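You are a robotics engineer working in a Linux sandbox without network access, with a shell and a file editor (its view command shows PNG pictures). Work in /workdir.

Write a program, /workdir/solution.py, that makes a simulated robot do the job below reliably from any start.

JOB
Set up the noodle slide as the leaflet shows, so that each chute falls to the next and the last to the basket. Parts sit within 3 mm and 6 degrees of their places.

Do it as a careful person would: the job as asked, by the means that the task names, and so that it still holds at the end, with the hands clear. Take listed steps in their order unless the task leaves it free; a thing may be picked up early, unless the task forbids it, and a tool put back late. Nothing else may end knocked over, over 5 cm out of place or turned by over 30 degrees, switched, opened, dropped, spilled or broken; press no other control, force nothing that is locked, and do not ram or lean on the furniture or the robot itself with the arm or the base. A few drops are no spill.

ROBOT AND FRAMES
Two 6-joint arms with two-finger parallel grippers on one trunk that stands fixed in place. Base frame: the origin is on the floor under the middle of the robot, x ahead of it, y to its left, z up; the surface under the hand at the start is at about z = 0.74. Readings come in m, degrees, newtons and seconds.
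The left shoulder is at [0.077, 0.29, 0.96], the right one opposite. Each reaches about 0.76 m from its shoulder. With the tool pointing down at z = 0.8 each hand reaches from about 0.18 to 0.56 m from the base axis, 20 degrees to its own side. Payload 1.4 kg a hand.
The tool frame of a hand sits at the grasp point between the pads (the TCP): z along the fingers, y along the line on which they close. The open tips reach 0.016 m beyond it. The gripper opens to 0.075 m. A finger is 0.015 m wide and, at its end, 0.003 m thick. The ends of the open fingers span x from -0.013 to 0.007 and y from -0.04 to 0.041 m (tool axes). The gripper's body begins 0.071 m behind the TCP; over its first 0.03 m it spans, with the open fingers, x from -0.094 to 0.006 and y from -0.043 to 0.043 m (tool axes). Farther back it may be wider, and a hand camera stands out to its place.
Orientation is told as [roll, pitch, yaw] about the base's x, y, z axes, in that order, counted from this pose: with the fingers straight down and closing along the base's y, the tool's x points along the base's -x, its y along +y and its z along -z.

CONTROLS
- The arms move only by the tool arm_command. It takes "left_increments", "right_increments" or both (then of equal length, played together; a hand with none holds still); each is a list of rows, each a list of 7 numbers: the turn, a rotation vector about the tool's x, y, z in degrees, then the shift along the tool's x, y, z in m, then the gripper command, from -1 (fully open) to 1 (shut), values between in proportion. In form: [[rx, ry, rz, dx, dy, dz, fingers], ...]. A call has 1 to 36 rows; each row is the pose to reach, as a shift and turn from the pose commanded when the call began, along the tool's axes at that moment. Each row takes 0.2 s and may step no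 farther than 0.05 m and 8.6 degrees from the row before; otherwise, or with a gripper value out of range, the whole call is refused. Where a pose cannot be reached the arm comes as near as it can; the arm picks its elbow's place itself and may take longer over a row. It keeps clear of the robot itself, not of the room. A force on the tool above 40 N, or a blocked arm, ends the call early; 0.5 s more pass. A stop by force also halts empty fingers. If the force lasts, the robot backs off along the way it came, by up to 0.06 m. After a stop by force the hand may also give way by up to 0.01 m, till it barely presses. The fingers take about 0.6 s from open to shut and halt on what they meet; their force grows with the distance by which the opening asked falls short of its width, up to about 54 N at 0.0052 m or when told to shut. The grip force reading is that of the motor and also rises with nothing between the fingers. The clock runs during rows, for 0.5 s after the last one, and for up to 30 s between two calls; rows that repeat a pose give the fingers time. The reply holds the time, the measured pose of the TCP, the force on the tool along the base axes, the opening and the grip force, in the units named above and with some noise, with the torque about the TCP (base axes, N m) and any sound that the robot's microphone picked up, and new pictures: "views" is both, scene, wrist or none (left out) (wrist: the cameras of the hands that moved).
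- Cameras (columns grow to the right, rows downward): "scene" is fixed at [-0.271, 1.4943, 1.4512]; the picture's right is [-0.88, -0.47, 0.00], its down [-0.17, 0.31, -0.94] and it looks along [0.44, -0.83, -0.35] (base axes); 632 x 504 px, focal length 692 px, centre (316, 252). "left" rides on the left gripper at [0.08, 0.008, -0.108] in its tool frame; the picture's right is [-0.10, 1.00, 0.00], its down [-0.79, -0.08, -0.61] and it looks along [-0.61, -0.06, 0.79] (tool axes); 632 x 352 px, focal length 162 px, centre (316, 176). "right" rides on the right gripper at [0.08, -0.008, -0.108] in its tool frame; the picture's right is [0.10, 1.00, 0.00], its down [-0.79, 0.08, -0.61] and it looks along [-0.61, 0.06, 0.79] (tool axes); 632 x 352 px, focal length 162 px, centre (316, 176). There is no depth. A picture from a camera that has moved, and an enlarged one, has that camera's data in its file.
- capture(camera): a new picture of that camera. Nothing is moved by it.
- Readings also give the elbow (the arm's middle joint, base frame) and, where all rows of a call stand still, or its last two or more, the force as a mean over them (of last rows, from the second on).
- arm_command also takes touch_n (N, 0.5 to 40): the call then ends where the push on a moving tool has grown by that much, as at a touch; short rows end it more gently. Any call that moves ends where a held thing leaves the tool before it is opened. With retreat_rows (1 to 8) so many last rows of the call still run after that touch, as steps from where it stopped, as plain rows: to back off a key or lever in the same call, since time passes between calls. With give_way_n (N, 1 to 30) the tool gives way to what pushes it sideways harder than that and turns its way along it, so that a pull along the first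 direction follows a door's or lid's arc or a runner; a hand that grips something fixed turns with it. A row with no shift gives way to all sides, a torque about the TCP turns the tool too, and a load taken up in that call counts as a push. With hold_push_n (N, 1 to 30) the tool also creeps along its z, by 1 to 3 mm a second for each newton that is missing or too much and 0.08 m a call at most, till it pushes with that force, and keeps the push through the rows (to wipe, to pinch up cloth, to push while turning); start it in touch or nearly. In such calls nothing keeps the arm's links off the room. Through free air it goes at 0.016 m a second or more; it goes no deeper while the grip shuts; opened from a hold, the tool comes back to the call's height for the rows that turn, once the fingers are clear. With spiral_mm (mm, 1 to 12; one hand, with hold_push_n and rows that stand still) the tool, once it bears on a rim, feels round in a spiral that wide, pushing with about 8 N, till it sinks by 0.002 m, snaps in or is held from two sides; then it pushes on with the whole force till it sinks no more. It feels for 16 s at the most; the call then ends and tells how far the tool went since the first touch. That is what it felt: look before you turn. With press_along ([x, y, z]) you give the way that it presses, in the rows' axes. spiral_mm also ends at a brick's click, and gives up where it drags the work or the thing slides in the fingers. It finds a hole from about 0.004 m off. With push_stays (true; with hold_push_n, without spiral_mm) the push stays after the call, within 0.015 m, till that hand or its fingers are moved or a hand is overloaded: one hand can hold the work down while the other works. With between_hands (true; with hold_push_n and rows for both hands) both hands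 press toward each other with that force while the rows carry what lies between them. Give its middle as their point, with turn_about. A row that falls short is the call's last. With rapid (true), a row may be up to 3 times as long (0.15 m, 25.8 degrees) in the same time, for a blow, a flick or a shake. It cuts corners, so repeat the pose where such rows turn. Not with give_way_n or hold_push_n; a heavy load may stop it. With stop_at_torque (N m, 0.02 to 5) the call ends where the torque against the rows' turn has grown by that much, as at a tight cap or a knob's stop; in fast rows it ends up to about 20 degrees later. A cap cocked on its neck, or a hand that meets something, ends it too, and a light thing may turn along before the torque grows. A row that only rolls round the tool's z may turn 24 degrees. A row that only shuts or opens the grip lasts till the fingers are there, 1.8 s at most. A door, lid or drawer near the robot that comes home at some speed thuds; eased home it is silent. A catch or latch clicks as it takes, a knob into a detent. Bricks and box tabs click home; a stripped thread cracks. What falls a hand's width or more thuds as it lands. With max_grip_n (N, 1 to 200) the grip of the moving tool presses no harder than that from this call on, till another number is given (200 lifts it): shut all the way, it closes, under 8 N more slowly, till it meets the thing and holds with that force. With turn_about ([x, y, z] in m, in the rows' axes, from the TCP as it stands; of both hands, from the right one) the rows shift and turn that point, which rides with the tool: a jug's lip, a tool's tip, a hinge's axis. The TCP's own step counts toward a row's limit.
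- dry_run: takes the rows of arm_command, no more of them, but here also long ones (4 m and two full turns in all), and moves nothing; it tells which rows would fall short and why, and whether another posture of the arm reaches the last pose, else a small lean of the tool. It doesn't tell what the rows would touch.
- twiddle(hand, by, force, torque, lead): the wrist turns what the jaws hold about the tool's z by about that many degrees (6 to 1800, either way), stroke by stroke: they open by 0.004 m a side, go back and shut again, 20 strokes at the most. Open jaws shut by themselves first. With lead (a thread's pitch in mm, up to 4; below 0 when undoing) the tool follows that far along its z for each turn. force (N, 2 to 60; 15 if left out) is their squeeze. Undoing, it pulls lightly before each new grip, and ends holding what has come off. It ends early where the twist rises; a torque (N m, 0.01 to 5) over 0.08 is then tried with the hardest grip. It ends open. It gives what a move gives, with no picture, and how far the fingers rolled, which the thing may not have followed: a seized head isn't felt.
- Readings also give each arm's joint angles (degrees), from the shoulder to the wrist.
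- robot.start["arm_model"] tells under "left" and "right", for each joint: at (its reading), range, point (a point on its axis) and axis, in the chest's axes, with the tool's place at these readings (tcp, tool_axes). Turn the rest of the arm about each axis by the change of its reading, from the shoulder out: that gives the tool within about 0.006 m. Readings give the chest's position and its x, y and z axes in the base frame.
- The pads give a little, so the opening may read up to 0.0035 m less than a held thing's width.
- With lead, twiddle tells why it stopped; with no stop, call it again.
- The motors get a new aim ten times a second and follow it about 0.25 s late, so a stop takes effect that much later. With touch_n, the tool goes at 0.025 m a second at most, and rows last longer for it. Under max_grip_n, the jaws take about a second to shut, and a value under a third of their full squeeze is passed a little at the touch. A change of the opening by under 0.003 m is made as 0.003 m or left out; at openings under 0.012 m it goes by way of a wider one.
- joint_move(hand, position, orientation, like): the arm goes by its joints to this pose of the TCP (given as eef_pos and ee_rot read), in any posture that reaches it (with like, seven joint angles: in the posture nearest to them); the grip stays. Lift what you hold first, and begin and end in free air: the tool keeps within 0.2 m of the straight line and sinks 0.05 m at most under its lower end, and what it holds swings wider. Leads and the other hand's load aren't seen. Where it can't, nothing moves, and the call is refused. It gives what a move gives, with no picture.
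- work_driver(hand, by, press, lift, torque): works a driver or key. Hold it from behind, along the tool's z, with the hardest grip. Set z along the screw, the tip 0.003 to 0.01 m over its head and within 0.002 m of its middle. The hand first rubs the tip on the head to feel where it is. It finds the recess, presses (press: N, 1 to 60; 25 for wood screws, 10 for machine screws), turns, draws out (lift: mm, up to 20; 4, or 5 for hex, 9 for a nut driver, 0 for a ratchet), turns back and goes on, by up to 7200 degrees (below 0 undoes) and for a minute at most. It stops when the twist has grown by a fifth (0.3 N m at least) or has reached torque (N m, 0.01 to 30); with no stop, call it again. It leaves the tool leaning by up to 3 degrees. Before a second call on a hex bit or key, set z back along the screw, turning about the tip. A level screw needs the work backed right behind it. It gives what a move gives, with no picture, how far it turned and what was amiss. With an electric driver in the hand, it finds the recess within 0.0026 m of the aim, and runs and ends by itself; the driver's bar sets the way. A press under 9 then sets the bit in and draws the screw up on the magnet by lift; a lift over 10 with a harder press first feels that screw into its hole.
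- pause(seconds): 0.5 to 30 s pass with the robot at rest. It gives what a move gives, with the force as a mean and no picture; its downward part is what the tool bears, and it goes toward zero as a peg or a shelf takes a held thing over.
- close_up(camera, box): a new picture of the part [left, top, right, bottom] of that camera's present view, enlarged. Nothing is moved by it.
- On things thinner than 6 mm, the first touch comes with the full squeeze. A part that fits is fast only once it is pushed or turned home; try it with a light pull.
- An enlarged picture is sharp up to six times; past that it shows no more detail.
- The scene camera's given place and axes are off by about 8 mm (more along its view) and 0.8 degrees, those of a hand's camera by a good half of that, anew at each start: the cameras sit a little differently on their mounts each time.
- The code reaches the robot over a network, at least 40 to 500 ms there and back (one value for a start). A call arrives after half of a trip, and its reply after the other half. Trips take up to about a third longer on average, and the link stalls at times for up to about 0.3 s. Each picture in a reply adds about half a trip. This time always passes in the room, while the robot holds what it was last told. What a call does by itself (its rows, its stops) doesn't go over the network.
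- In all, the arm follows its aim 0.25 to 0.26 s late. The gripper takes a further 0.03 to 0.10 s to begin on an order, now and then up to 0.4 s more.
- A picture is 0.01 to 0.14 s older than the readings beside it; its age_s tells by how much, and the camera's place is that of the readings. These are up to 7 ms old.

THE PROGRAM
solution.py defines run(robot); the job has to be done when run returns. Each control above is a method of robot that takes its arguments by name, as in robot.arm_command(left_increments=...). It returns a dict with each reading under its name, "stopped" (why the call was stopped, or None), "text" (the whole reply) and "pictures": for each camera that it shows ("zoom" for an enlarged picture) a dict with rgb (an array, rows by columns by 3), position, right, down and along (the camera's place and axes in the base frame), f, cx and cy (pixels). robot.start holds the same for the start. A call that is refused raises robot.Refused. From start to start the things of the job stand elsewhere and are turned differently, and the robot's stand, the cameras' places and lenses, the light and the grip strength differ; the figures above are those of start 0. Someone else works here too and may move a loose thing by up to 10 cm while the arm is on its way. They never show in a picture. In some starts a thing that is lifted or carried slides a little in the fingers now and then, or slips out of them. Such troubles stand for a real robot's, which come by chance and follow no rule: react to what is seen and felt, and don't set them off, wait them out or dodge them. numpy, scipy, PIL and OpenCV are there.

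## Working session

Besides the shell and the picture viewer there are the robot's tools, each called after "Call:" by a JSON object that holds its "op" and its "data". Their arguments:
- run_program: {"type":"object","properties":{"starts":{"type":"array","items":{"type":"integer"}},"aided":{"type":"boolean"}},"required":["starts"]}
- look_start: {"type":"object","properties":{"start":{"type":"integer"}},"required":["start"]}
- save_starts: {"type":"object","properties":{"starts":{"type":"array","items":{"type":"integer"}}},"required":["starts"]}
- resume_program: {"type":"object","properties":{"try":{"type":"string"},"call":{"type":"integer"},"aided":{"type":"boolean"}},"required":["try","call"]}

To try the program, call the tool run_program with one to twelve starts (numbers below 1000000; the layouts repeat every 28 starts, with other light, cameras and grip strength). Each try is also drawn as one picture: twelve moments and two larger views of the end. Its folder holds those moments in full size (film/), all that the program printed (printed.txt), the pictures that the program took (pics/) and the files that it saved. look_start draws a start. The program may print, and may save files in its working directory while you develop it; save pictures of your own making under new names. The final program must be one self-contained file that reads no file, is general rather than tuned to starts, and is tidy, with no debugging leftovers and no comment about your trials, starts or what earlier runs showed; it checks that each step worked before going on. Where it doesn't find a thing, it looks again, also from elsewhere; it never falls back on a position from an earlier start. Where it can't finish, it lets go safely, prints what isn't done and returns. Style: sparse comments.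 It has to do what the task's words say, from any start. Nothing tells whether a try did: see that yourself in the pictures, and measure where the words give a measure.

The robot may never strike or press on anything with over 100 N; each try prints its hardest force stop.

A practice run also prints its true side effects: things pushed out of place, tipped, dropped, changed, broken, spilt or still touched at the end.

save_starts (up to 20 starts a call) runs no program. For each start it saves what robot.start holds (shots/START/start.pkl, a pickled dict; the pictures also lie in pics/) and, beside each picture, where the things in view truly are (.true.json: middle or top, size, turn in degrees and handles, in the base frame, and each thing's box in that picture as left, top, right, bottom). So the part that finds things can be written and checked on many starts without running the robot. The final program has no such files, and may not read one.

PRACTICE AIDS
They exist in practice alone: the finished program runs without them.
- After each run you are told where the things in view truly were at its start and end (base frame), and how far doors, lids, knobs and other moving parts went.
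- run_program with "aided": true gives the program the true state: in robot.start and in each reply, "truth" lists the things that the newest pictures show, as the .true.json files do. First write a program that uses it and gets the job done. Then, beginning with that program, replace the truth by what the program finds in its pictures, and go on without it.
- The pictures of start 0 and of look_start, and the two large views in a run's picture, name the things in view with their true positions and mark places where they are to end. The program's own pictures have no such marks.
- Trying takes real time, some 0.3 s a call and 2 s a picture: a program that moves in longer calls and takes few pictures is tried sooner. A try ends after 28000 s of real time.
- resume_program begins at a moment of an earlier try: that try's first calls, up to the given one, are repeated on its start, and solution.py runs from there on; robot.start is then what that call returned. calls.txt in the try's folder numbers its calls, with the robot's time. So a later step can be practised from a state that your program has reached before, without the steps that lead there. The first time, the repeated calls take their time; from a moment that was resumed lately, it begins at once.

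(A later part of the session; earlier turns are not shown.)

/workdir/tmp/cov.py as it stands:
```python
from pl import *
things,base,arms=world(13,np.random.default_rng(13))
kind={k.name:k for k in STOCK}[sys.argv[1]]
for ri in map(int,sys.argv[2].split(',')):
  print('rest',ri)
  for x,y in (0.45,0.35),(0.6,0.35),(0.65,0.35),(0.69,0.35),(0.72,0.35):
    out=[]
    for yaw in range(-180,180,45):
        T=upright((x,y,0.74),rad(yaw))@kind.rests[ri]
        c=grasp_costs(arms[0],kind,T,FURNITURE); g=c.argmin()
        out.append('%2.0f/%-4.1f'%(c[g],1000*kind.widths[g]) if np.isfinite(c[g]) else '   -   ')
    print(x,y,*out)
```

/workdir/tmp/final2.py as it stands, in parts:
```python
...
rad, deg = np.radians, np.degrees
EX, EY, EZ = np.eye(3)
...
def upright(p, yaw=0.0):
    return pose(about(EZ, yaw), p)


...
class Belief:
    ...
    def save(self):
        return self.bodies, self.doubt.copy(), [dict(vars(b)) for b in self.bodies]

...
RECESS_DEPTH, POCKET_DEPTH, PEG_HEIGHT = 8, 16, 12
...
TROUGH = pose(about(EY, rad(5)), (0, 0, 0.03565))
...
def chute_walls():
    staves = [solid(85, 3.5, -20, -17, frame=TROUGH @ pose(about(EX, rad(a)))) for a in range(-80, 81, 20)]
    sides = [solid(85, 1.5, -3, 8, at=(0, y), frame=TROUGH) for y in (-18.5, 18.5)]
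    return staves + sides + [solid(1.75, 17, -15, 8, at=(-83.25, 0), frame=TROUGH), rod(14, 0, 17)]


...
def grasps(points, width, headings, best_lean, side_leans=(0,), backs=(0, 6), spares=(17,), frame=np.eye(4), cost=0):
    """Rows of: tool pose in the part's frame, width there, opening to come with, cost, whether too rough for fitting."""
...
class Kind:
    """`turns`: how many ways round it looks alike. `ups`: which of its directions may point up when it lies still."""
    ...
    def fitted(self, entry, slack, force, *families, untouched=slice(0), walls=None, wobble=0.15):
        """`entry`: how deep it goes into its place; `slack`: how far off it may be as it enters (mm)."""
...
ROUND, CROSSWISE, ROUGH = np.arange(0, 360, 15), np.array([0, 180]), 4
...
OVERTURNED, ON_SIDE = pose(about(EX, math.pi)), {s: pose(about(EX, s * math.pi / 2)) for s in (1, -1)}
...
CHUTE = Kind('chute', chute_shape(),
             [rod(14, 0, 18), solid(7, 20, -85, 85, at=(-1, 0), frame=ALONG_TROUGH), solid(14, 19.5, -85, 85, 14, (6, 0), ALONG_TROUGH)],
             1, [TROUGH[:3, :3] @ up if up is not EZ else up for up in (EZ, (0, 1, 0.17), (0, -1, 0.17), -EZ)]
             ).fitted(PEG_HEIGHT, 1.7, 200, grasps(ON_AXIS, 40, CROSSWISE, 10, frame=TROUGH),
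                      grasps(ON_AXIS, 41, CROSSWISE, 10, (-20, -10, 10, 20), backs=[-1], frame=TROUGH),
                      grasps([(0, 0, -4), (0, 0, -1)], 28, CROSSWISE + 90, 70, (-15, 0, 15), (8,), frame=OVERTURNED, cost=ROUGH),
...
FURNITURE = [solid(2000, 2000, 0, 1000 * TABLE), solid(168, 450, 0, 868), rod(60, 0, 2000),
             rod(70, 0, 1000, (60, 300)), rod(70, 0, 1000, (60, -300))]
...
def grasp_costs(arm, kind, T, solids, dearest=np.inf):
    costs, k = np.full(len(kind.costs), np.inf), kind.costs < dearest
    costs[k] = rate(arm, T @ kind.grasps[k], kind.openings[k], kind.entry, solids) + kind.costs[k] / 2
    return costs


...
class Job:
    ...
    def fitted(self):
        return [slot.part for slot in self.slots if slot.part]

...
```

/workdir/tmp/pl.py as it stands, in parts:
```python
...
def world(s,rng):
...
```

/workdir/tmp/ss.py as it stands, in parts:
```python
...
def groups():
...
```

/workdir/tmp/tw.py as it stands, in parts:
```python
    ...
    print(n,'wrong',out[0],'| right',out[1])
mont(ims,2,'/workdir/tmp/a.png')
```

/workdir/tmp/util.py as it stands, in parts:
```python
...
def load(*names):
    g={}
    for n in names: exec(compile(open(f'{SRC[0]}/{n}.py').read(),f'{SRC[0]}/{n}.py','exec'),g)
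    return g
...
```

View /workdir/runs/047_start240/film.png

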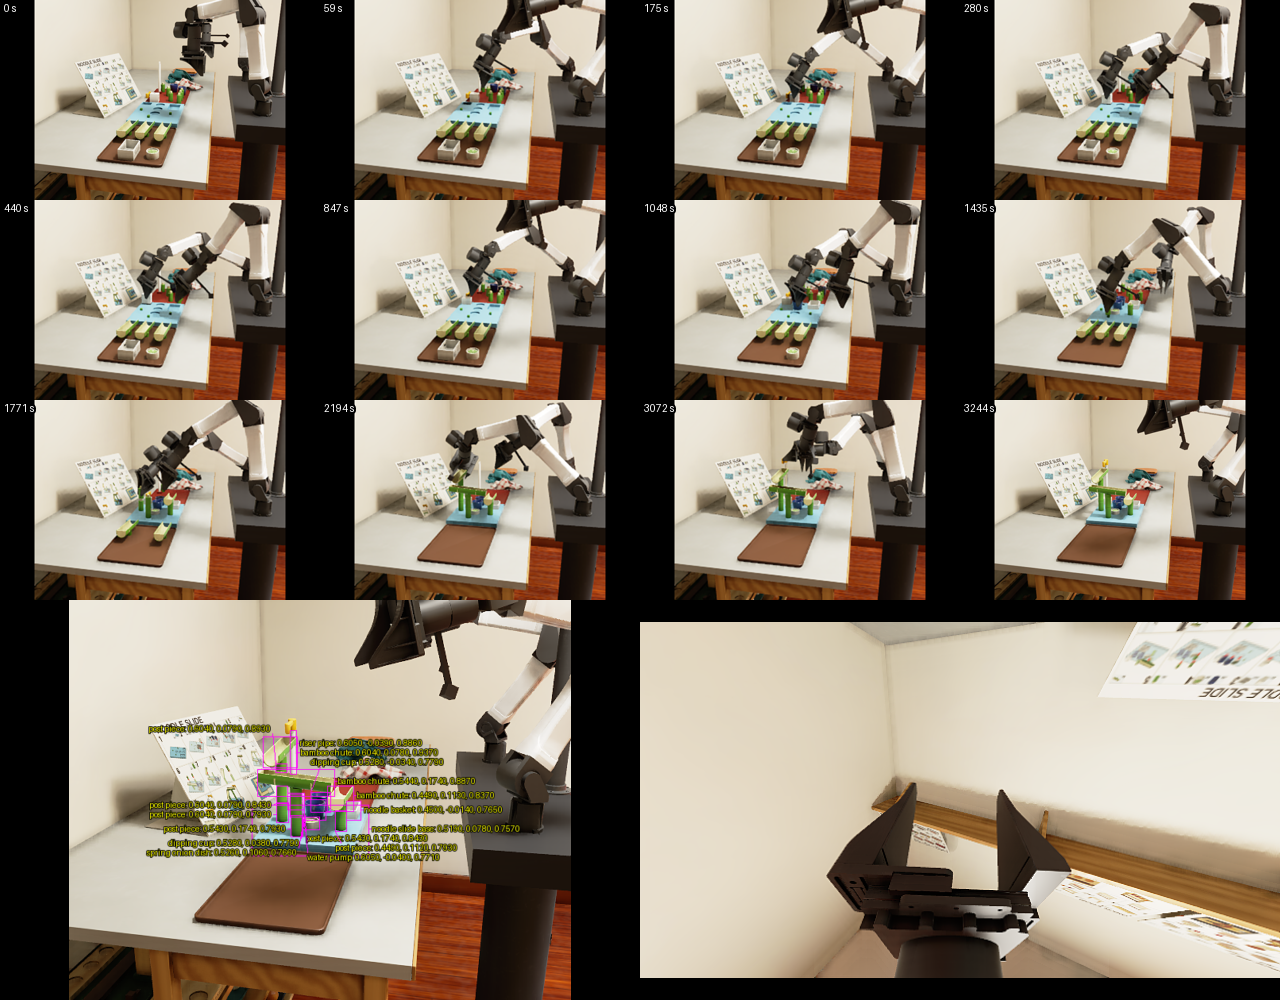

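```bash
cd /workdir/tmp && cat > surv.py <<'EOF'
# surv.py RUN : picture numbers of the overview pictures, grouped (12 = survey, 6 = closing check)
import sys,glob,os,json
from PIL import Image
for d in sorted(glob.glob('/workdir/runs/%s_start*'%sys.argv[1])):
    fs=sorted(glob.glob(d+'/pics/*_zoom.json'),key=lambda f:int(os.path.basename(f).split('_')[0])); groups=[]
    for i,f in enumerate(fs):
        j=json.load(open(f))
        if j['position'][2]>1.02 and abs(j['position'][1])<0.75 and j['f']<340 and j['cy']>280 and abs(j['cx']-316)<25:
            n=int(os.path.basename(f).split('_')[0])
            if groups and i-groups[-1][2]<=1: groups[-1][1]+=1; groups[-1][2]=i
            else: groups.append([n,1,i])
    print(d[-3:],len(fs),os.path.basename(fs[-1]),[(g[0],g[1]) for g in groups if g[1]>2])
EOF
python3 surv.py 047
```

```text
236 377 1006_zoom.json [(41, 12), (993, 6)]
237 372 922_zoom.json [(43, 12), (762, 12), (909, 6)]
238 349 850_zoom.json [(43, 12), (837, 6)]
239 368 937_zoom.json [(43, 12), (506, 12), (924, 6)]
240 468 1378_zoom.json [(43, 12), (1096, 12), (1174, 12), (1364, 6)]
241 349 877_zoom.json [(41, 12), (864, 6)]
242 433 1178_zoom.json [(43, 12), (303, 12), (1165, 6)]
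243 393 1034_zoom.json [(43, 12), (748, 12), (1021, 6)]
244 377 951_zoom.json [(43, 12), (222, 12), (938, 6)]
245 375 1009_zoom.json [(41, 12), (995, 6)]
```

```bash
cd /workdir/tmp && cat > before.py <<'EOF'
# before.py RUN:START:N:K ... : the K pictures before number N, a row each
import sys,glob,os,cv2,numpy as np
from PIL import Image
rows=[]
for a in sys.argv[1:]:
    r,s,n,k=a.split(':'); n,k=int(n),int(k)
    fs=sorted(glob.glob('/workdir/runs/%s_start%s/pics/*_zoom.png'%(r,s)),key=lambda f:int(os.path.basename(f).split('_')[0]))
    fs=[f for f in fs if int(os.path.basename(f).split('_')[0])<n][-k:]; ims=[]
    for f in fs:
        im=cv2.resize(np.array(Image.open(f).convert('RGB')),(280,180),interpolation=cv2.INTER_AREA)
        cv2.putText(im,s+':'+os.path.basename(f).split('_')[0],(4,16),0,0.55,(255,0,255),2); ims.append(im)
    while len(ims)%6: ims.append(ims[0]*0)
    rows+=[np.hstack(ims[i:i+6]) for i in range(0,len(ims),6)]
Image.fromarray(np.vstack(rows)).save('/workdir/tmp/a.png')
EOF
python3 before.py 047:237:762:6 047:239:506:6 047:240:1096:6 047:240:1174:6 047:242:303:6 047:243:748:6 047:244:222:6
```

```text
(no output)
```

View /workdir/tmp/a.png

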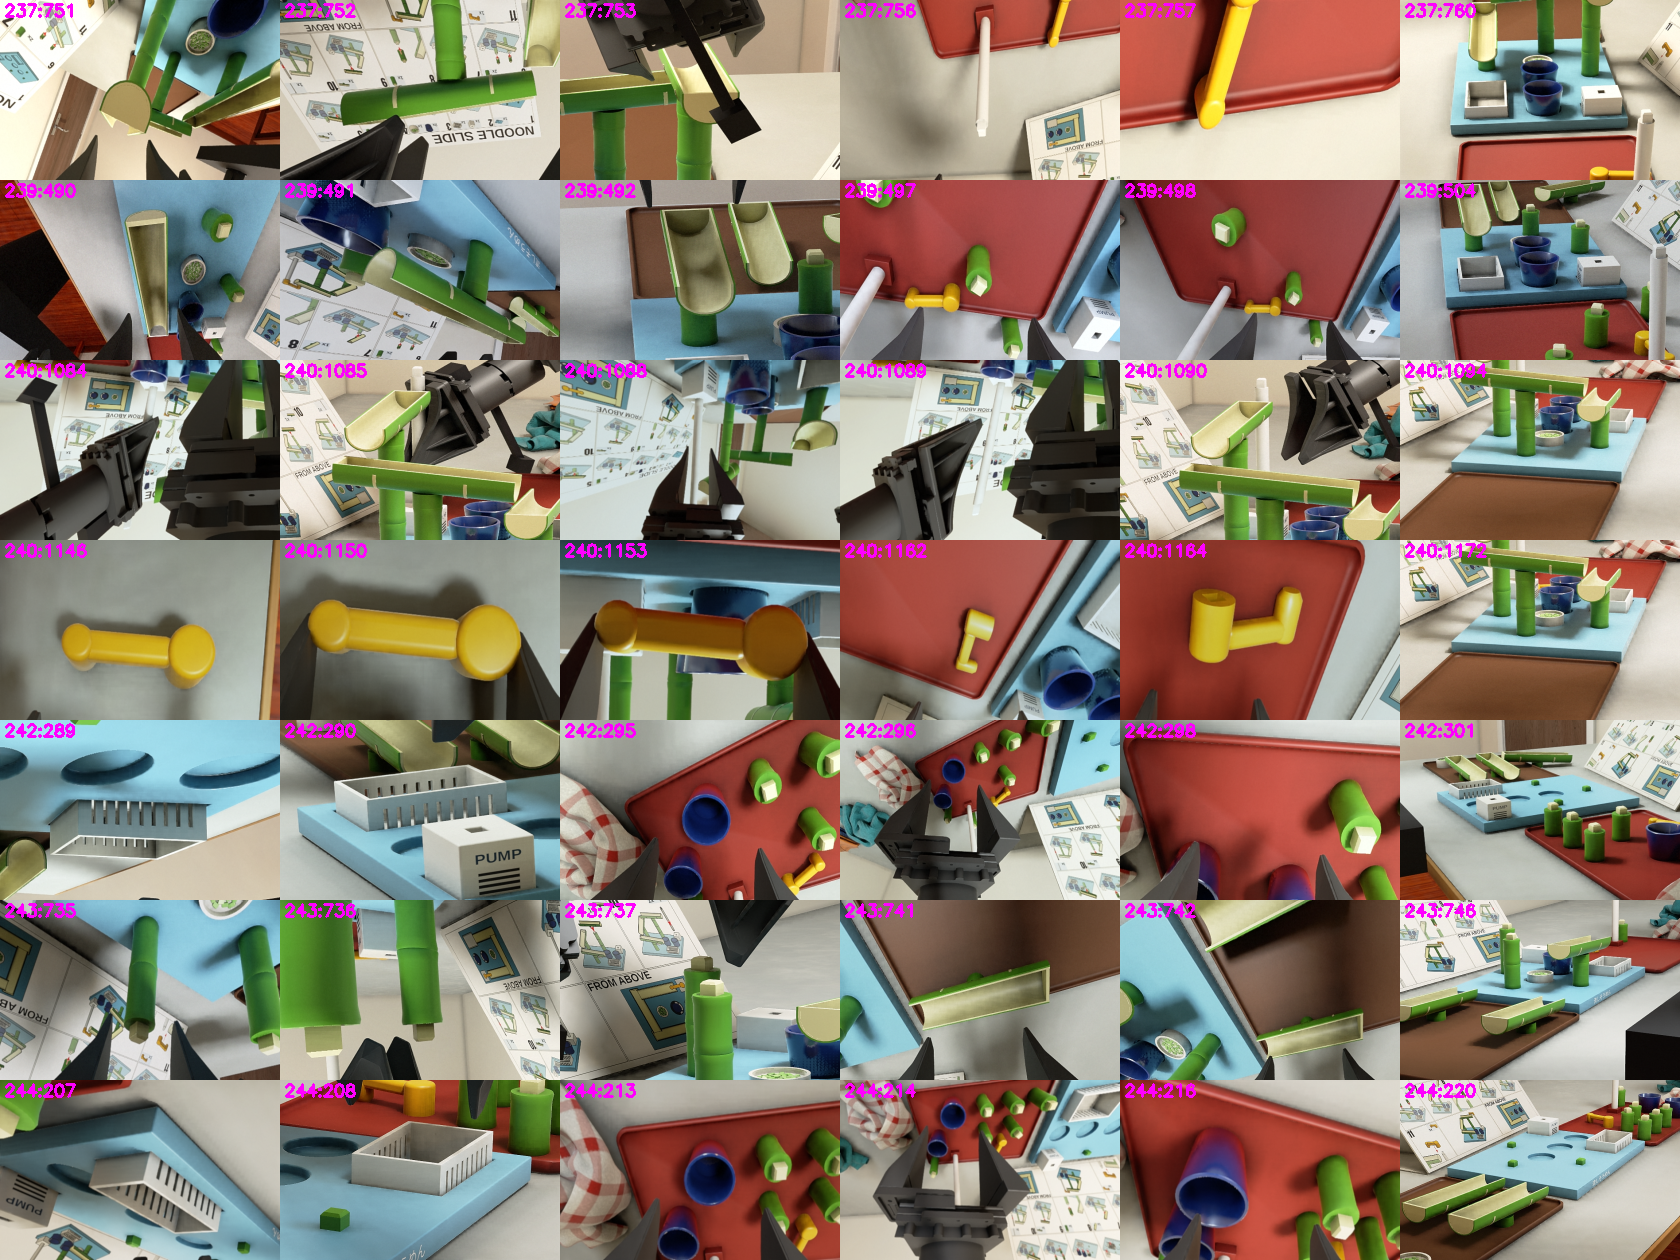

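```bash
cd /workdir/tmp && python3 before.py 047:240:1096:18 047:240:1174:12 && cat ../src/arm.py
```

```text
# -------------------------------------------------------------------- the robot

class Setback(Exception):
    """A step that did not work out."""


def camera_of(picture):
    U, _, V = np.linalg.svd(np.c_[picture['right'], picture['down'], picture['along']])
    return pose(U @ V, picture['position'])


class Eye:
    def __init__(self, robot, name, camera):
        self.robot, self.name, self.camera = robot, name, camera
        first = robot.start['pictures'][name]
        self.whole = View(first, camera, grey_of(first['rgb']))

    def picture(self, box):
        return self.robot.close_up(camera=self.name, box=box)['pictures']['zoom']


class Joints(Body):
    """The tool's pose by the joints' readings, whose errors are learnt."""

    def __init__(self, arm):
        super().__init__(None)
        self.arm, self.read, self.error = arm, np.zeros(6), np.zeros(6)

    def step(self, d):
        self.error = self.error + d
        self.T = self.arm.fk(self.read + self.error)

    def lever(self, place):
        return carried(inv(self.T) @ place) @ self.arm.jacobian(self.read + self.error)


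class Arm(Chain):
    """Angles are the true ones: the readings with the learnt errors put right."""
    FLEX = spread(0.0008, 0.2)
    BALLS = [(1, (0.02, 0, 0.17), 0.06), (2, (0.04, 0, 0.29), 0.06), (2, (0.11, 0, 0.324), 0.05),
             (2, (0.19, 0, 0.324), 0.05), (2, (0.265, 0, 0.324), 0.055), (3, (0.3, 0, 0.36), 0.045),
             (3, (0.339, 0, 0.384), 0.05)]

    def __init__(self, robot, side, belief):
        self.robot, self.side, self.belief, self.sign = robot, side, belief, 1 if side == 'left' else -1
        super().__init__(self.sign)
        self.joints = belief.add(Joints(self), np.eye(6) * rad(2) ** 2)
        self.hand = belief.add(Body(np.eye(4), PALM, self.joints), self.FLEX)
        self.fingers = belief.add(Body(np.eye(4), None, self.hand), spread(0.0006, 0.3))
        self.outside, self.other = [self.hand, self.fingers, Body(np.eye(4), CAMERA_HOUSING, self.hand)], None
        self.note(robot.start)
        self.aim, self.opening, self.held, self.held_width = self.reading, OPEN, None, 0.0
        self.mount = inv(self.reading) @ camera_of(robot.start['pictures'][side])
        self.eye = Eye(robot, side, belief.add(Body(self.mount, None, self.hand), spread(0.004, 0.5)))
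        self.parking = rad([25 * self.sign, -35, 25, 25, 0, 0])

    @property
    def q(self):
        return self.joints.read + self.joints.error

    @property
    def tool(self):
        return self.fingers.place()

    @property
    def target(self):
        return self.fk(self.ik(self.aim) + self.joints.error) @ self.hand.T @ self.fingers.T

    def solve(self, tools):
        """Joint angles that come as near to the tool poses as the joints allow."""
        q = self.ik(tools @ inv(self.hand.T @ self.fingers.T), math.cos(rad(12)))
        return np.clip(q, self.LOW + self.joints.error + rad(1), self.HIGH + self.joints.error - rad(1))

    def note(self, reply):
        turn = Rotation.from_euler('xyz', reply[self.side + '_ee_rot'], degrees=True).as_matrix()
        self.width, self.force = reply[self.side + '_width'], np.array(reply[self.side + '_ft_force'])
        self.fingers.shape = fingers_shape(self.width)
        before = self.joints.read
        self.read(pose(turn @ TOOL_DOWN, reply[self.side + '_eef_pos']))
        keep = 0.95 * math.exp(-norm(self.joints.read - before) / rad(25))
        self.hand.T = blend(np.eye(4), self.hand.T, keep)
        self.belief.loosen(self.hand, (1 - keep ** 2) * self.FLEX, keep)

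    def read(self, T):
        q = self.ik(T)
        self.reading, self.joints.read = T, q if np.isfinite(q).all() else self.joints.read
        self.joints.step(0)

    def balls(self, q, width):
        """Balls that fill the arm and the hand, for rows of joint angles."""
        links, (centres, radii) = self.links(q), hand_balls(width)
        centres = [apply(links[k], [point]) for k, point, _ in self.BALLS] + [apply(links[-1] @ self.HOME, centres)]
        return np.concatenate(centres, -2), np.r_[[r for _, _, r in self.BALLS], radii]

    def bulk(self, q, spare):
        """What the other arm has to keep out of."""
        centres, radii = self.balls(q, self.width)
        some = (radii > 0.02) | (np.arange(len(radii)) % 5 == 0)
        return cans(centres[some], radii[some] + spare)

    def view(self, points=None, box=None):
        picture = self.eye.picture(box or self.eye.whole.box_round(points))
        self.read(camera_of(picture) @ inv(self.mount))
        return View(picture, self.eye.camera, self.eye.whole.grey, [self.hand, self.fingers] + self.other.outside)

    def send(self, poses, **options):
        """Rows toward poses as they would be read."""
        fingers = 1 - 2 * self.opening / OPEN
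        rows = [[float(v) for v in (*deg(d[3:]), *d[:3], fingers)] for d in offset(self.aim, np.array(poses))]
        try:
            reply = self.robot.arm_command(**{self.side + '_increments': rows}, **options)
        except self.robot.Refused as why:
            raise Setback(why)
        self.note(reply)
        self.aim = self.reading if reply['stopped'] else poses[-1]
        if reply['stopped']:
            raise Setback(reply['stopped'])

    def rows(self, start, path, pace):
        """Rows along a path of joint angles, easing in and out."""
        path = np.concatenate([np.linspace(a, b, int(np.abs(b - a).max() / rad(3)) + 2)[1:]
                               for a, b in zip([self.ik(start) + self.joints.error, *path], path)])
        poses = np.r_[[start], self.fk(path - self.joints.error)]
        gaps = offset(poses[:-1], poses[1:])
        length = np.r_[0, np.cumsum(np.maximum(norm(gaps[:, :3]), norm(gaps[:, 3:]) / rad(200)) / pace + 1e-9)]
        count = int(length[-1]) + (3 if length[-1] > 0.7 else 1)
        speed = np.minimum(np.minimum(np.arange(count) + 1, np.arange(count)[::-1] + 1), 3)
        s = np.interp(np.cumsum(speed) / speed.sum() * length[-1], length, np.arange(len(length)))
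        k = np.minimum(s.astype(int), len(gaps) - 1)
        return list(nudge(poses[k], gaps[k] * (s - k)[:, None]))

    def follow(self, *legs, pace=0.03, rest=4, **options):
        """Goes along paths of joint angles, one after the other, and comes to rest."""
        rows = [self.aim]
        for leg in legs:
            rows += self.rows(rows[-1], leg, pace)
        rows = rows[1:] + rows[-1:] * rest
        for k in range(0, len(rows), 36):
            self.send(rows[k:k + 36], **options)
        lag = offset(self.aim, self.reading)
        if norm(lag[:3]) > 0.02 or norm(lag[3:]) > rad(5):
            say('LAG', mmdeg(lag))  #DBG
            self.aim = self.reading
            raise Setback('the arm fell short')

    def straight(self, *tools, **options):
        """Goes in straight lines through tool poses."""
        tools = [self.target, *tools]
        self.follow(*[self.solve(blend(a, b, np.linspace(0, 1, 7)[1:])) for a, b in zip(tools, tools[1:])], **options)

    def ease(self, tool, within):
        """Goes slowly to a tool pose and makes up for the lag."""
        aim = moved(tool, -0.5 * misfit(self.tool, self.target)[:3])
        for _ in range(4):
            self.straight(aim, pace=0.003, rest=2)
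            miss = misfit(self.tool, tool)[:3]
            if norm(miss) < within:
                break
            aim = moved(aim, -0.6 * miss)

    def creep(self, tool, way):
        """Comes up to a tool pose from behind in small steps, and never goes back."""
        aim = self.target
        for _ in range(20):
            miss = misfit(self.tool, tool)[:3]
            short = -miss @ way
            if short < 0.0005:
                break
            aim = moved(aim, way * np.clip(0.4 * short, 0.0005, 0.002) - 0.25 * (miss + short * way))
            self.straight(aim, pace=0.002, rest=2)

    def grip(self, opening, force=200, rows=4):
        self.opening = opening
        self.send([self.aim] * rows, max_grip_n=force)
```

View /workdir/tmp/a.png

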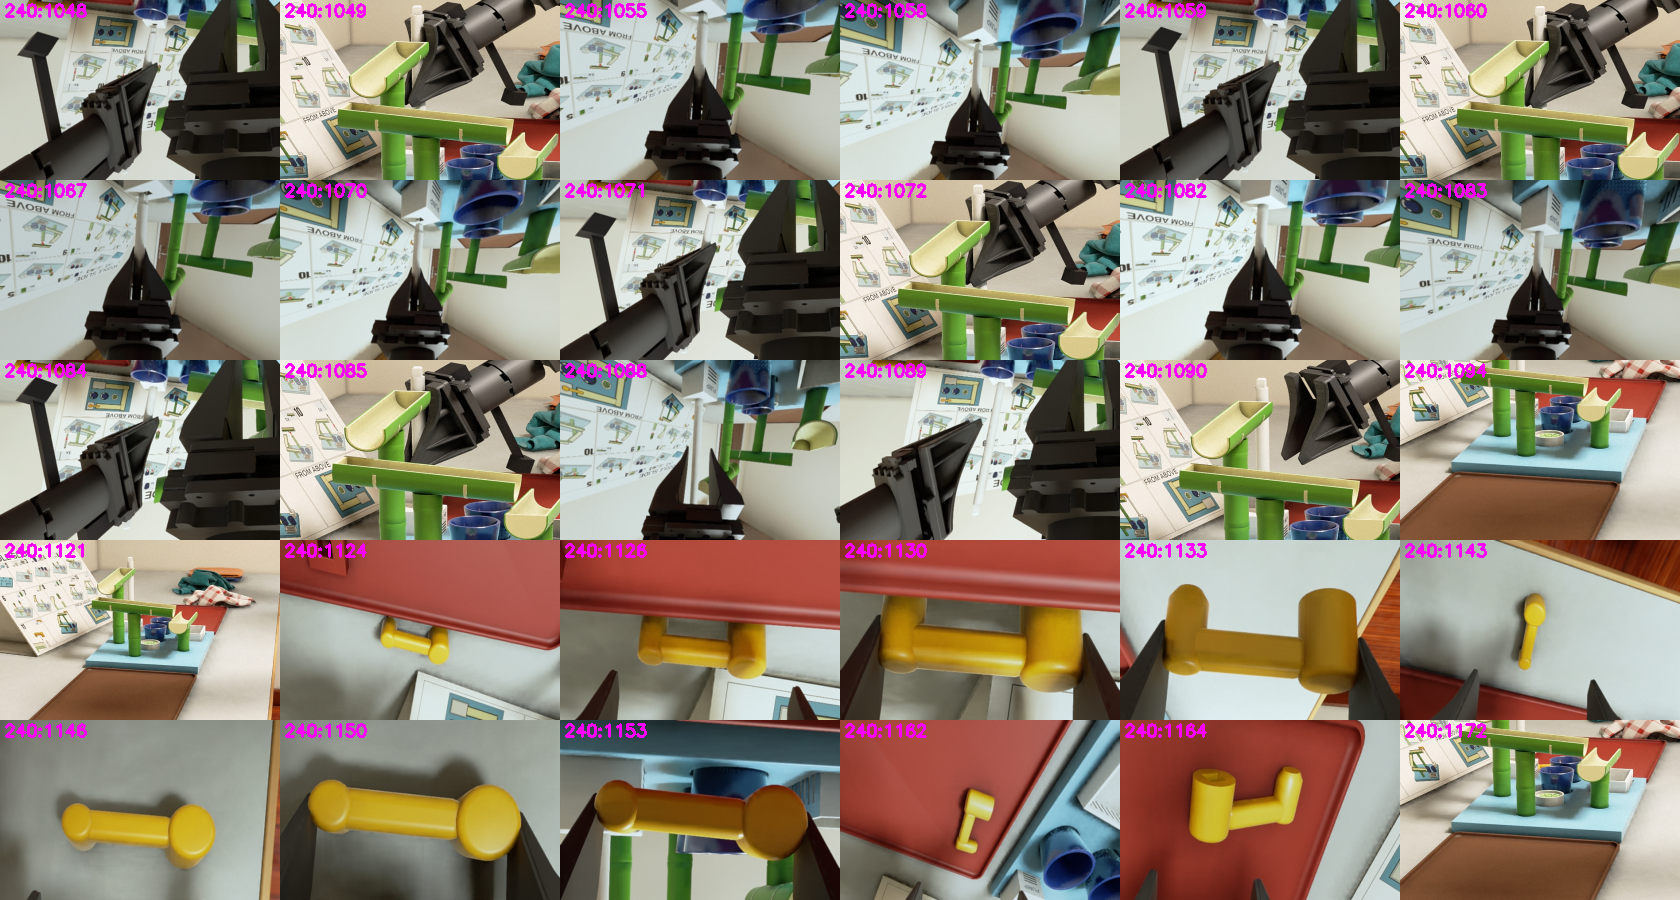

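```bash
cd /workdir; cd tmp; cat pl.py | head -30; cat pq.py | head -20; time python3 cov.py chute 1,2; python3 pq3.py
```

```text
from util import *
G=load('kin','shape','colour','fit','parts','arm','seek','plan'); globals().update(G); G['say']=print
import time
NAMES={'post piece':POST,'dipping cup':CUP,'spring onion dish':DISH,'water pump':PUMP,'noodle basket':BASKET,'bamboo chute':CHUTE,'riser pipe':RISER,'noodle slide base':BASE}
class R: pass
def world(s,rng):
    tr={}
    for c in ['scene','left','right']:
        for t in json.load(open(f'/workdir/shots/{s}/pics/000_{c}.true.json'))['things']: tr[(t['name'],tuple(t['centre']))]=t
    things=[]
    for t in tr.values():
        k=NAMES.get(t['name'])
        if not k: continue
        rest=k.rests[1] if k is CHUTE and t['centre'][2]<0.76 else k.rests[0]
        T=upright((0,0,0),rad(t['yaw']))@rest; T=moved(T,np.array(t['centre'])-apply(T,k.shape.middle))
        if k is BASE: T[2,3]=0.74
        things.append(Part(k,T))
    base=[t for t in things if t.kind is BASE][0]
    ri=[t for t in things if t.kind is RISER]
    if ri:
        ri=ri[0]; tray=Part(FIXTURES[0],upright((*apply(ri.T,(-0.064,-0.076,0))[:2],0.74),yaw_of(ri.T)+np.pi/2)); things.append(tray)
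        while True:
            sp=Part(SPOUT,upright(apply(tray.T,(rng.uniform(0,0.1),rng.uniform(-0.08,0.1),0.005)),rng.uniform(0,7)))
            if clearance(apply(sp.T,SPOUT.skin)[None]+0.012*EZ,0,[b for t in things for b in t.solids()])[0]>0.008: break
        things.append(sp)
    far=apply(base.T,CORNERS*(0.15,0.118,0))[:,0].max()
    things.append(Part(FIXTURES[2],upright((far+0.04,base.T[1,3]-0.04,0.74))))
    r=R(); r.start=pickle.load(open(f'/workdir/shots/{s}/start.pkl','rb')); B=Belief()
    return things,base,[Arm(r,sd,B) for sd in ('left','right')]
def lean_of(T): return deg(np.arccos(-T[2,2]))
from util import *
G=load('kin','shape','colour','fit','parts','arm','seek','plan'); globals().update(G); G['say']=print
KINDS={k.name:k for k in (*STOCK,*FIXTURES,BASE)}
class R: pass
def world(d,n):
    K=pickle.load(open(f'/workdir/runs/{d}/kept.pkl','rb'))['plan']; k=[k for k in K if k['n']<=n][-1]
    r=R(); r.start=pickle.load(open('/workdir/shots/0/start.pkl','rb')); B=Belief(); arms=[Arm(r,sd,B) for sd in ('left','right')]
    things=[Part(KINDS[a],T) for a,T,_ in k['things']]; parts=[t for t,x in zip(things,k['things']) if x[2]]
    return arms,things,parts,k['slot']
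def why(arm,tool,opening,entry,solids):
    tools=tool[None]; ways = [tools, moved(tools, 0.006 * EZ), moved(tools, (entry + LIFT) * EZ), tools @ shift(z=-BACK / 2), tools @ shift(z=-BACK)]
    q=arm.ik(np.stack(ways,1))[0]; return 'q',deg(q[0]).round(),'margin',deg(arm.margin(q)).round(),'gap',(1000*gaps(arm,q,opening,solids)).round(),'q3',deg(q[:,2].min()).round()
if __name__=='__main__':
    arms,things,parts,slot=world('041_start27',700); part=parts[0]; kind=part.kind
    solids=FURNITURE+[b for t in things if t is not part for b in t.solids()]
    print(deg(arms[0].LOW),deg(arms[0].HIGH))
    for arm in arms:
        c=grasp_costs(arm,kind,slot,solids); print(arm.side,np.isfinite(c).sum())
        for g in np.argsort(c)[:7]:
            if np.isfinite(c[g]): T=slot@kind.grasps[g]; print(round(c[g],1),kind.costs[g].round(1),(1000*kind.grasps[g][:3,3]).round(),T[:3,2].round(2),*why(arm,T,kind.openings[g],kind.entry,solids))
rest 1
0.45 0.35  2/28.0  2/28.0  2/28.0  2/28.0  2/28.0  3/44.5  3/44.5  3/44.5
0.6 0.35  3/44.5  3/3.5   3/3.5   3/3.5   3/44.5  3/44.5  3/44.5  3/44.5
0.65 0.35  3/44.5  3/3.5   3/3.5   3/3.5   3/44.5  3/44.5  3/44.5  3/44.5
0.69 0.35  3/44.5  3/3.5   3/3.5   3/3.5   3/44.5  3/44.5  7/28.0  3/44.5
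0.72 0.35  3/44.5  3/3.5   3/3.5   3/3.5   3/44.5  3/44.5  7/28.0  4/44.5
rest 2
0.45 0.35  2/28.0  3/44.5  3/44.5  3/44.5  2/28.0  2/28.0  2/28.0  2/28.0
0.6 0.35  3/44.5  3/44.5  3/44.5  3/44.5  3/44.5  3/44.5  3/3.5   3/44.5
0.65 0.35  3/44.5  3/44.5  3/44.5  3/44.5  3/44.5  3/3.5   3/3.5   3/3.5 
0.69 0.35  3/44.5  3/44.5  7/28.0  3/44.5  3/44.5  3/3.5   3/3.5   3/3.5 
0.72 0.35  3/44.5  3/44.5  7/28.0  3/44.5  3/44.5  3/3.5   3/3.5   3/3.5 
[('chute', array([535., 195., 812.])), ('chute', array([576.,  90., 862.])), ('brown tray', array([533., 465., 740.]))]
foot toward robot [0.71 0.38 0.75] [0.73 0.37 0.76]
reach 68
free 1 table only 1
0.028 [0.7  0.38 0.76] [ 0.69 -0.25 -0.68] q [ 11.  76. -47.  18.  22.  21.] margin [23. 23. 22. 36. 46.] gap [ 3.  9. 30. 24. 30.] q3 -48.0
0.028 [0.7  0.38 0.76] [ 0.77 -0.28 -0.58] q [ 12.  71. -31.   0.  26.  19.] margin [39. 39. 39. 50. 58.] gap [-7. -1. 30. 10. 27.] q3 -31.0
0.028 [0.7  0.38 0.76] [ 0.83 -0.3  -0.47] q [ 13.  69. -21. -15.  29.  16.] margin [49. 49. 50. 56. 57.] gap [-23. -17.  13.  -9.   0.] q3 -21.0
0.041 [0.75 0.38 0.76] [ 0.8   0.59 -0.09] q [  2.  88. -28. -53. -34. -84.] margin [30. 32. 34. 28. 22.] gap [-27. -21.  12. -24. -21.] q3 -28.0
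0.041 [0.73 0.33 0.76] [ 0.8   0.59 -0.09] q [ -4.  83. -17. -60. -40. -85.] margin [28. 29. 30. 23. 18.] gap [-27. -21.  -9. -24. -21.] q3 -17.0
0.041 [0.73 0.35 0.76] [ 0.8   0.59 -0.09] q [ -2.  85. -20. -58. -38. -85.] margin [30. 30. 32. 24. 20.] gap [-27. -21.   8. -24. -21.] q3 -20.0
foot away [0.76 0.36 0.75] [0.73 0.37 0.76]
reach 1135
free 43 table only 112
0.0035 [0.71 0.33 0.78] [ 0.85 -0.38 -0.37] q [  7.  66.  -2. -39.  28.  99.] margin [19. 19. 19. 18. 17.] gap [17. 23. 30. 26. 30.] q3 -2.0
0.0035 [0.71 0.33 0.78] [ 0.92 -0.12 -0.37] q [ 11.  69.  -9. -38.  18. -80.] margin [38. 38. 38. 39. 39.] gap [17. 22. 30. 27. 30.] q3 -9.0
0.0035 [0.71 0.33 0.78] [ 0.93  0.   -0.36] q [  9.  67.  -4. -42.   8. -81.] margin [37. 37. 37. 37. 37.] gap [16. 22. 21. 17. 10.] q3 -4.0
0.0035 [0.71 0.33 0.78] [ 0.93  0.13 -0.34] q [  7.  67.  -2. -45.  -2. -82.] margin [36. 36. 36. 36. 34.] gap [16. 16.  9.  4. -9.] q3 -2.0
0.0035 [0.71 0.33 0.78] [ 0.79 -0.49 -0.36] q [  9.  67.  -5. -35.  38. 101.] margin [17. 17. 17. 15. 14.] gap [15. 21. 30. 26. 30.] q3 -5.0
0.0035 [0.72 0.37 0.78] [ 0.93  0.   -0.36] q [ 13.  70. -11. -38.  12. -80.] margin [38. 38. 38. 39. 39.] gap [14. 20. 30. 26. 30.] q3 -11.0
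real	0m4.778s
user	0m4.542s
sys	0m0.372s
```

```bash
cd /workdir/tmp && cat > cov2.py <<'EOF'
from pl import *
things,base,arms=world(13,np.random.default_rng(13))
def variant(extra):
    k=Kind('chute',CHUTE.shape,CHUTE.solids,1,[TROUGH[:3,:3]@up if up is not EZ else up for up in (EZ,(0,1,0.17),(0,-1,0.17),-EZ)])
    return k.fitted(PEG_HEIGHT,1.7,200,(CHUTE.grasps,CHUTE.widths,CHUTE.openings,CHUTE.costs,CHUTE.rough),*extra,walls=chute_walls())
V={'now':variant([]),
   'raised':variant([grasps([(0,4,-4),(0,-4,-4)],28,CROSSWISE+90,70,(-15,0,15),(8,12),frame=OVERTURNED,cost=ROUGH+1)]),
   'raised+turn':variant([grasps([(0,4,-4),(0,-4,-4)],28,(70,90,110,250,270,290),70,(-25,-12,0,12,25),(8,12),frame=OVERTURNED,cost=ROUGH+1)])}
for name,kind in V.items():
  print(name,len(kind.grasps))
  for x in 0.72,0.735,0.75,0.765,0.78,0.8:
    out=[]
    for yaw in range(-180,180,15):
        T=upright((x,0.37,0.74),rad(yaw))@kind.rests[1]
        c=grasp_costs(arms[0],kind,T,FURNITURE); g=c.argmin()
        out.append('%2.0f'%c[g] if np.isfinite(c[g]) else ' -')
    print('%.3f'%x,*out)
EOF
time python3 cov2.py
```

```text
now 2391
0.720  3  3  3  3  3  3  3  3  3  3  3  3  3  3  3  3  4  7  7  7  7  4  3  3
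0.735  3  3  3  3  3  3  3  3  3  3  3  3  3  3  3  4  4  7  7  7  7  4  4  3
0.750  4  3  3  3  3  3  3  3  3  3  3  3  4  3  4  4  - 11  7  8  -  -  4  4
0.765  4  3  3  3  3  3  3  3  3  3  3  3  4  5  4  7  -  - 16  -  -  -  8  5
0.780  5  4  3  3  3  3  3  3  3  3  3  4  4  -  -  -  -  -  -  -  -  -  -  -
0.800  7  4  3  3  3  3  3  3  3  3  4  4  6  -  -  -  -  -  -  -  -  -  -  -
raised 2565
0.720  3  3  3  3  3  3  3  3  3  3  3  3  3  3  3  3  4  7  7  7  7  4  3  3
0.735  3  3  3  3  3  3  3  3  3  3  3  3  3  3  3  4  4  7  7  7  7  4  4  3
0.750  4  3  3  3  3  3  3  3  3  3  3  3  4  3  4  4 14  7  7  7  7  -  4  4
0.765  4  3  3  3  3  3  3  3  3  3  3  3  4  5  4  7  -  8  7  7  8  -  8  5
0.780  5  4  3  3  3  3  3  3  3  3  3  4  4  -  -  -  -  -  8  8  -  -  -  -
0.800  7  4  3  3  3  3  3  3  3  3  4  4  6  -  -  -  -  -  -  -  -  -  -  -
raised+turn 3245
0.720  3  3  3  3  3  3  3  3  3  3  3  3  3  3  3  3  4  7  7  7  7  4  3  3
0.735  3  3  3  3  3  3  3  3  3  3  3  3  3  3  3  4  4  7  7  7  7  4  4  3
0.750  4  3  3  3  3  3  3  3  3  3  3  3  4  3  4  4  8  7  7  7  7  7  4  4
0.765  4  3  3  3  3  3  3  3  3  3  3  3  4  5  4  7  8  7  7  7  7  9  8  5
0.780  5  4  3  3  3  3  3  3  3  3  3  4  4  -  -  -  -  8  8  8  9  -  -  -
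0.800  7  4  3  3  3  3  3  3  3  3  4  4  6  -  -  -  -  -  -  -  -  -  -  -
real	0m17.154s
user	0m16.657s
sys	0m0.403s
```

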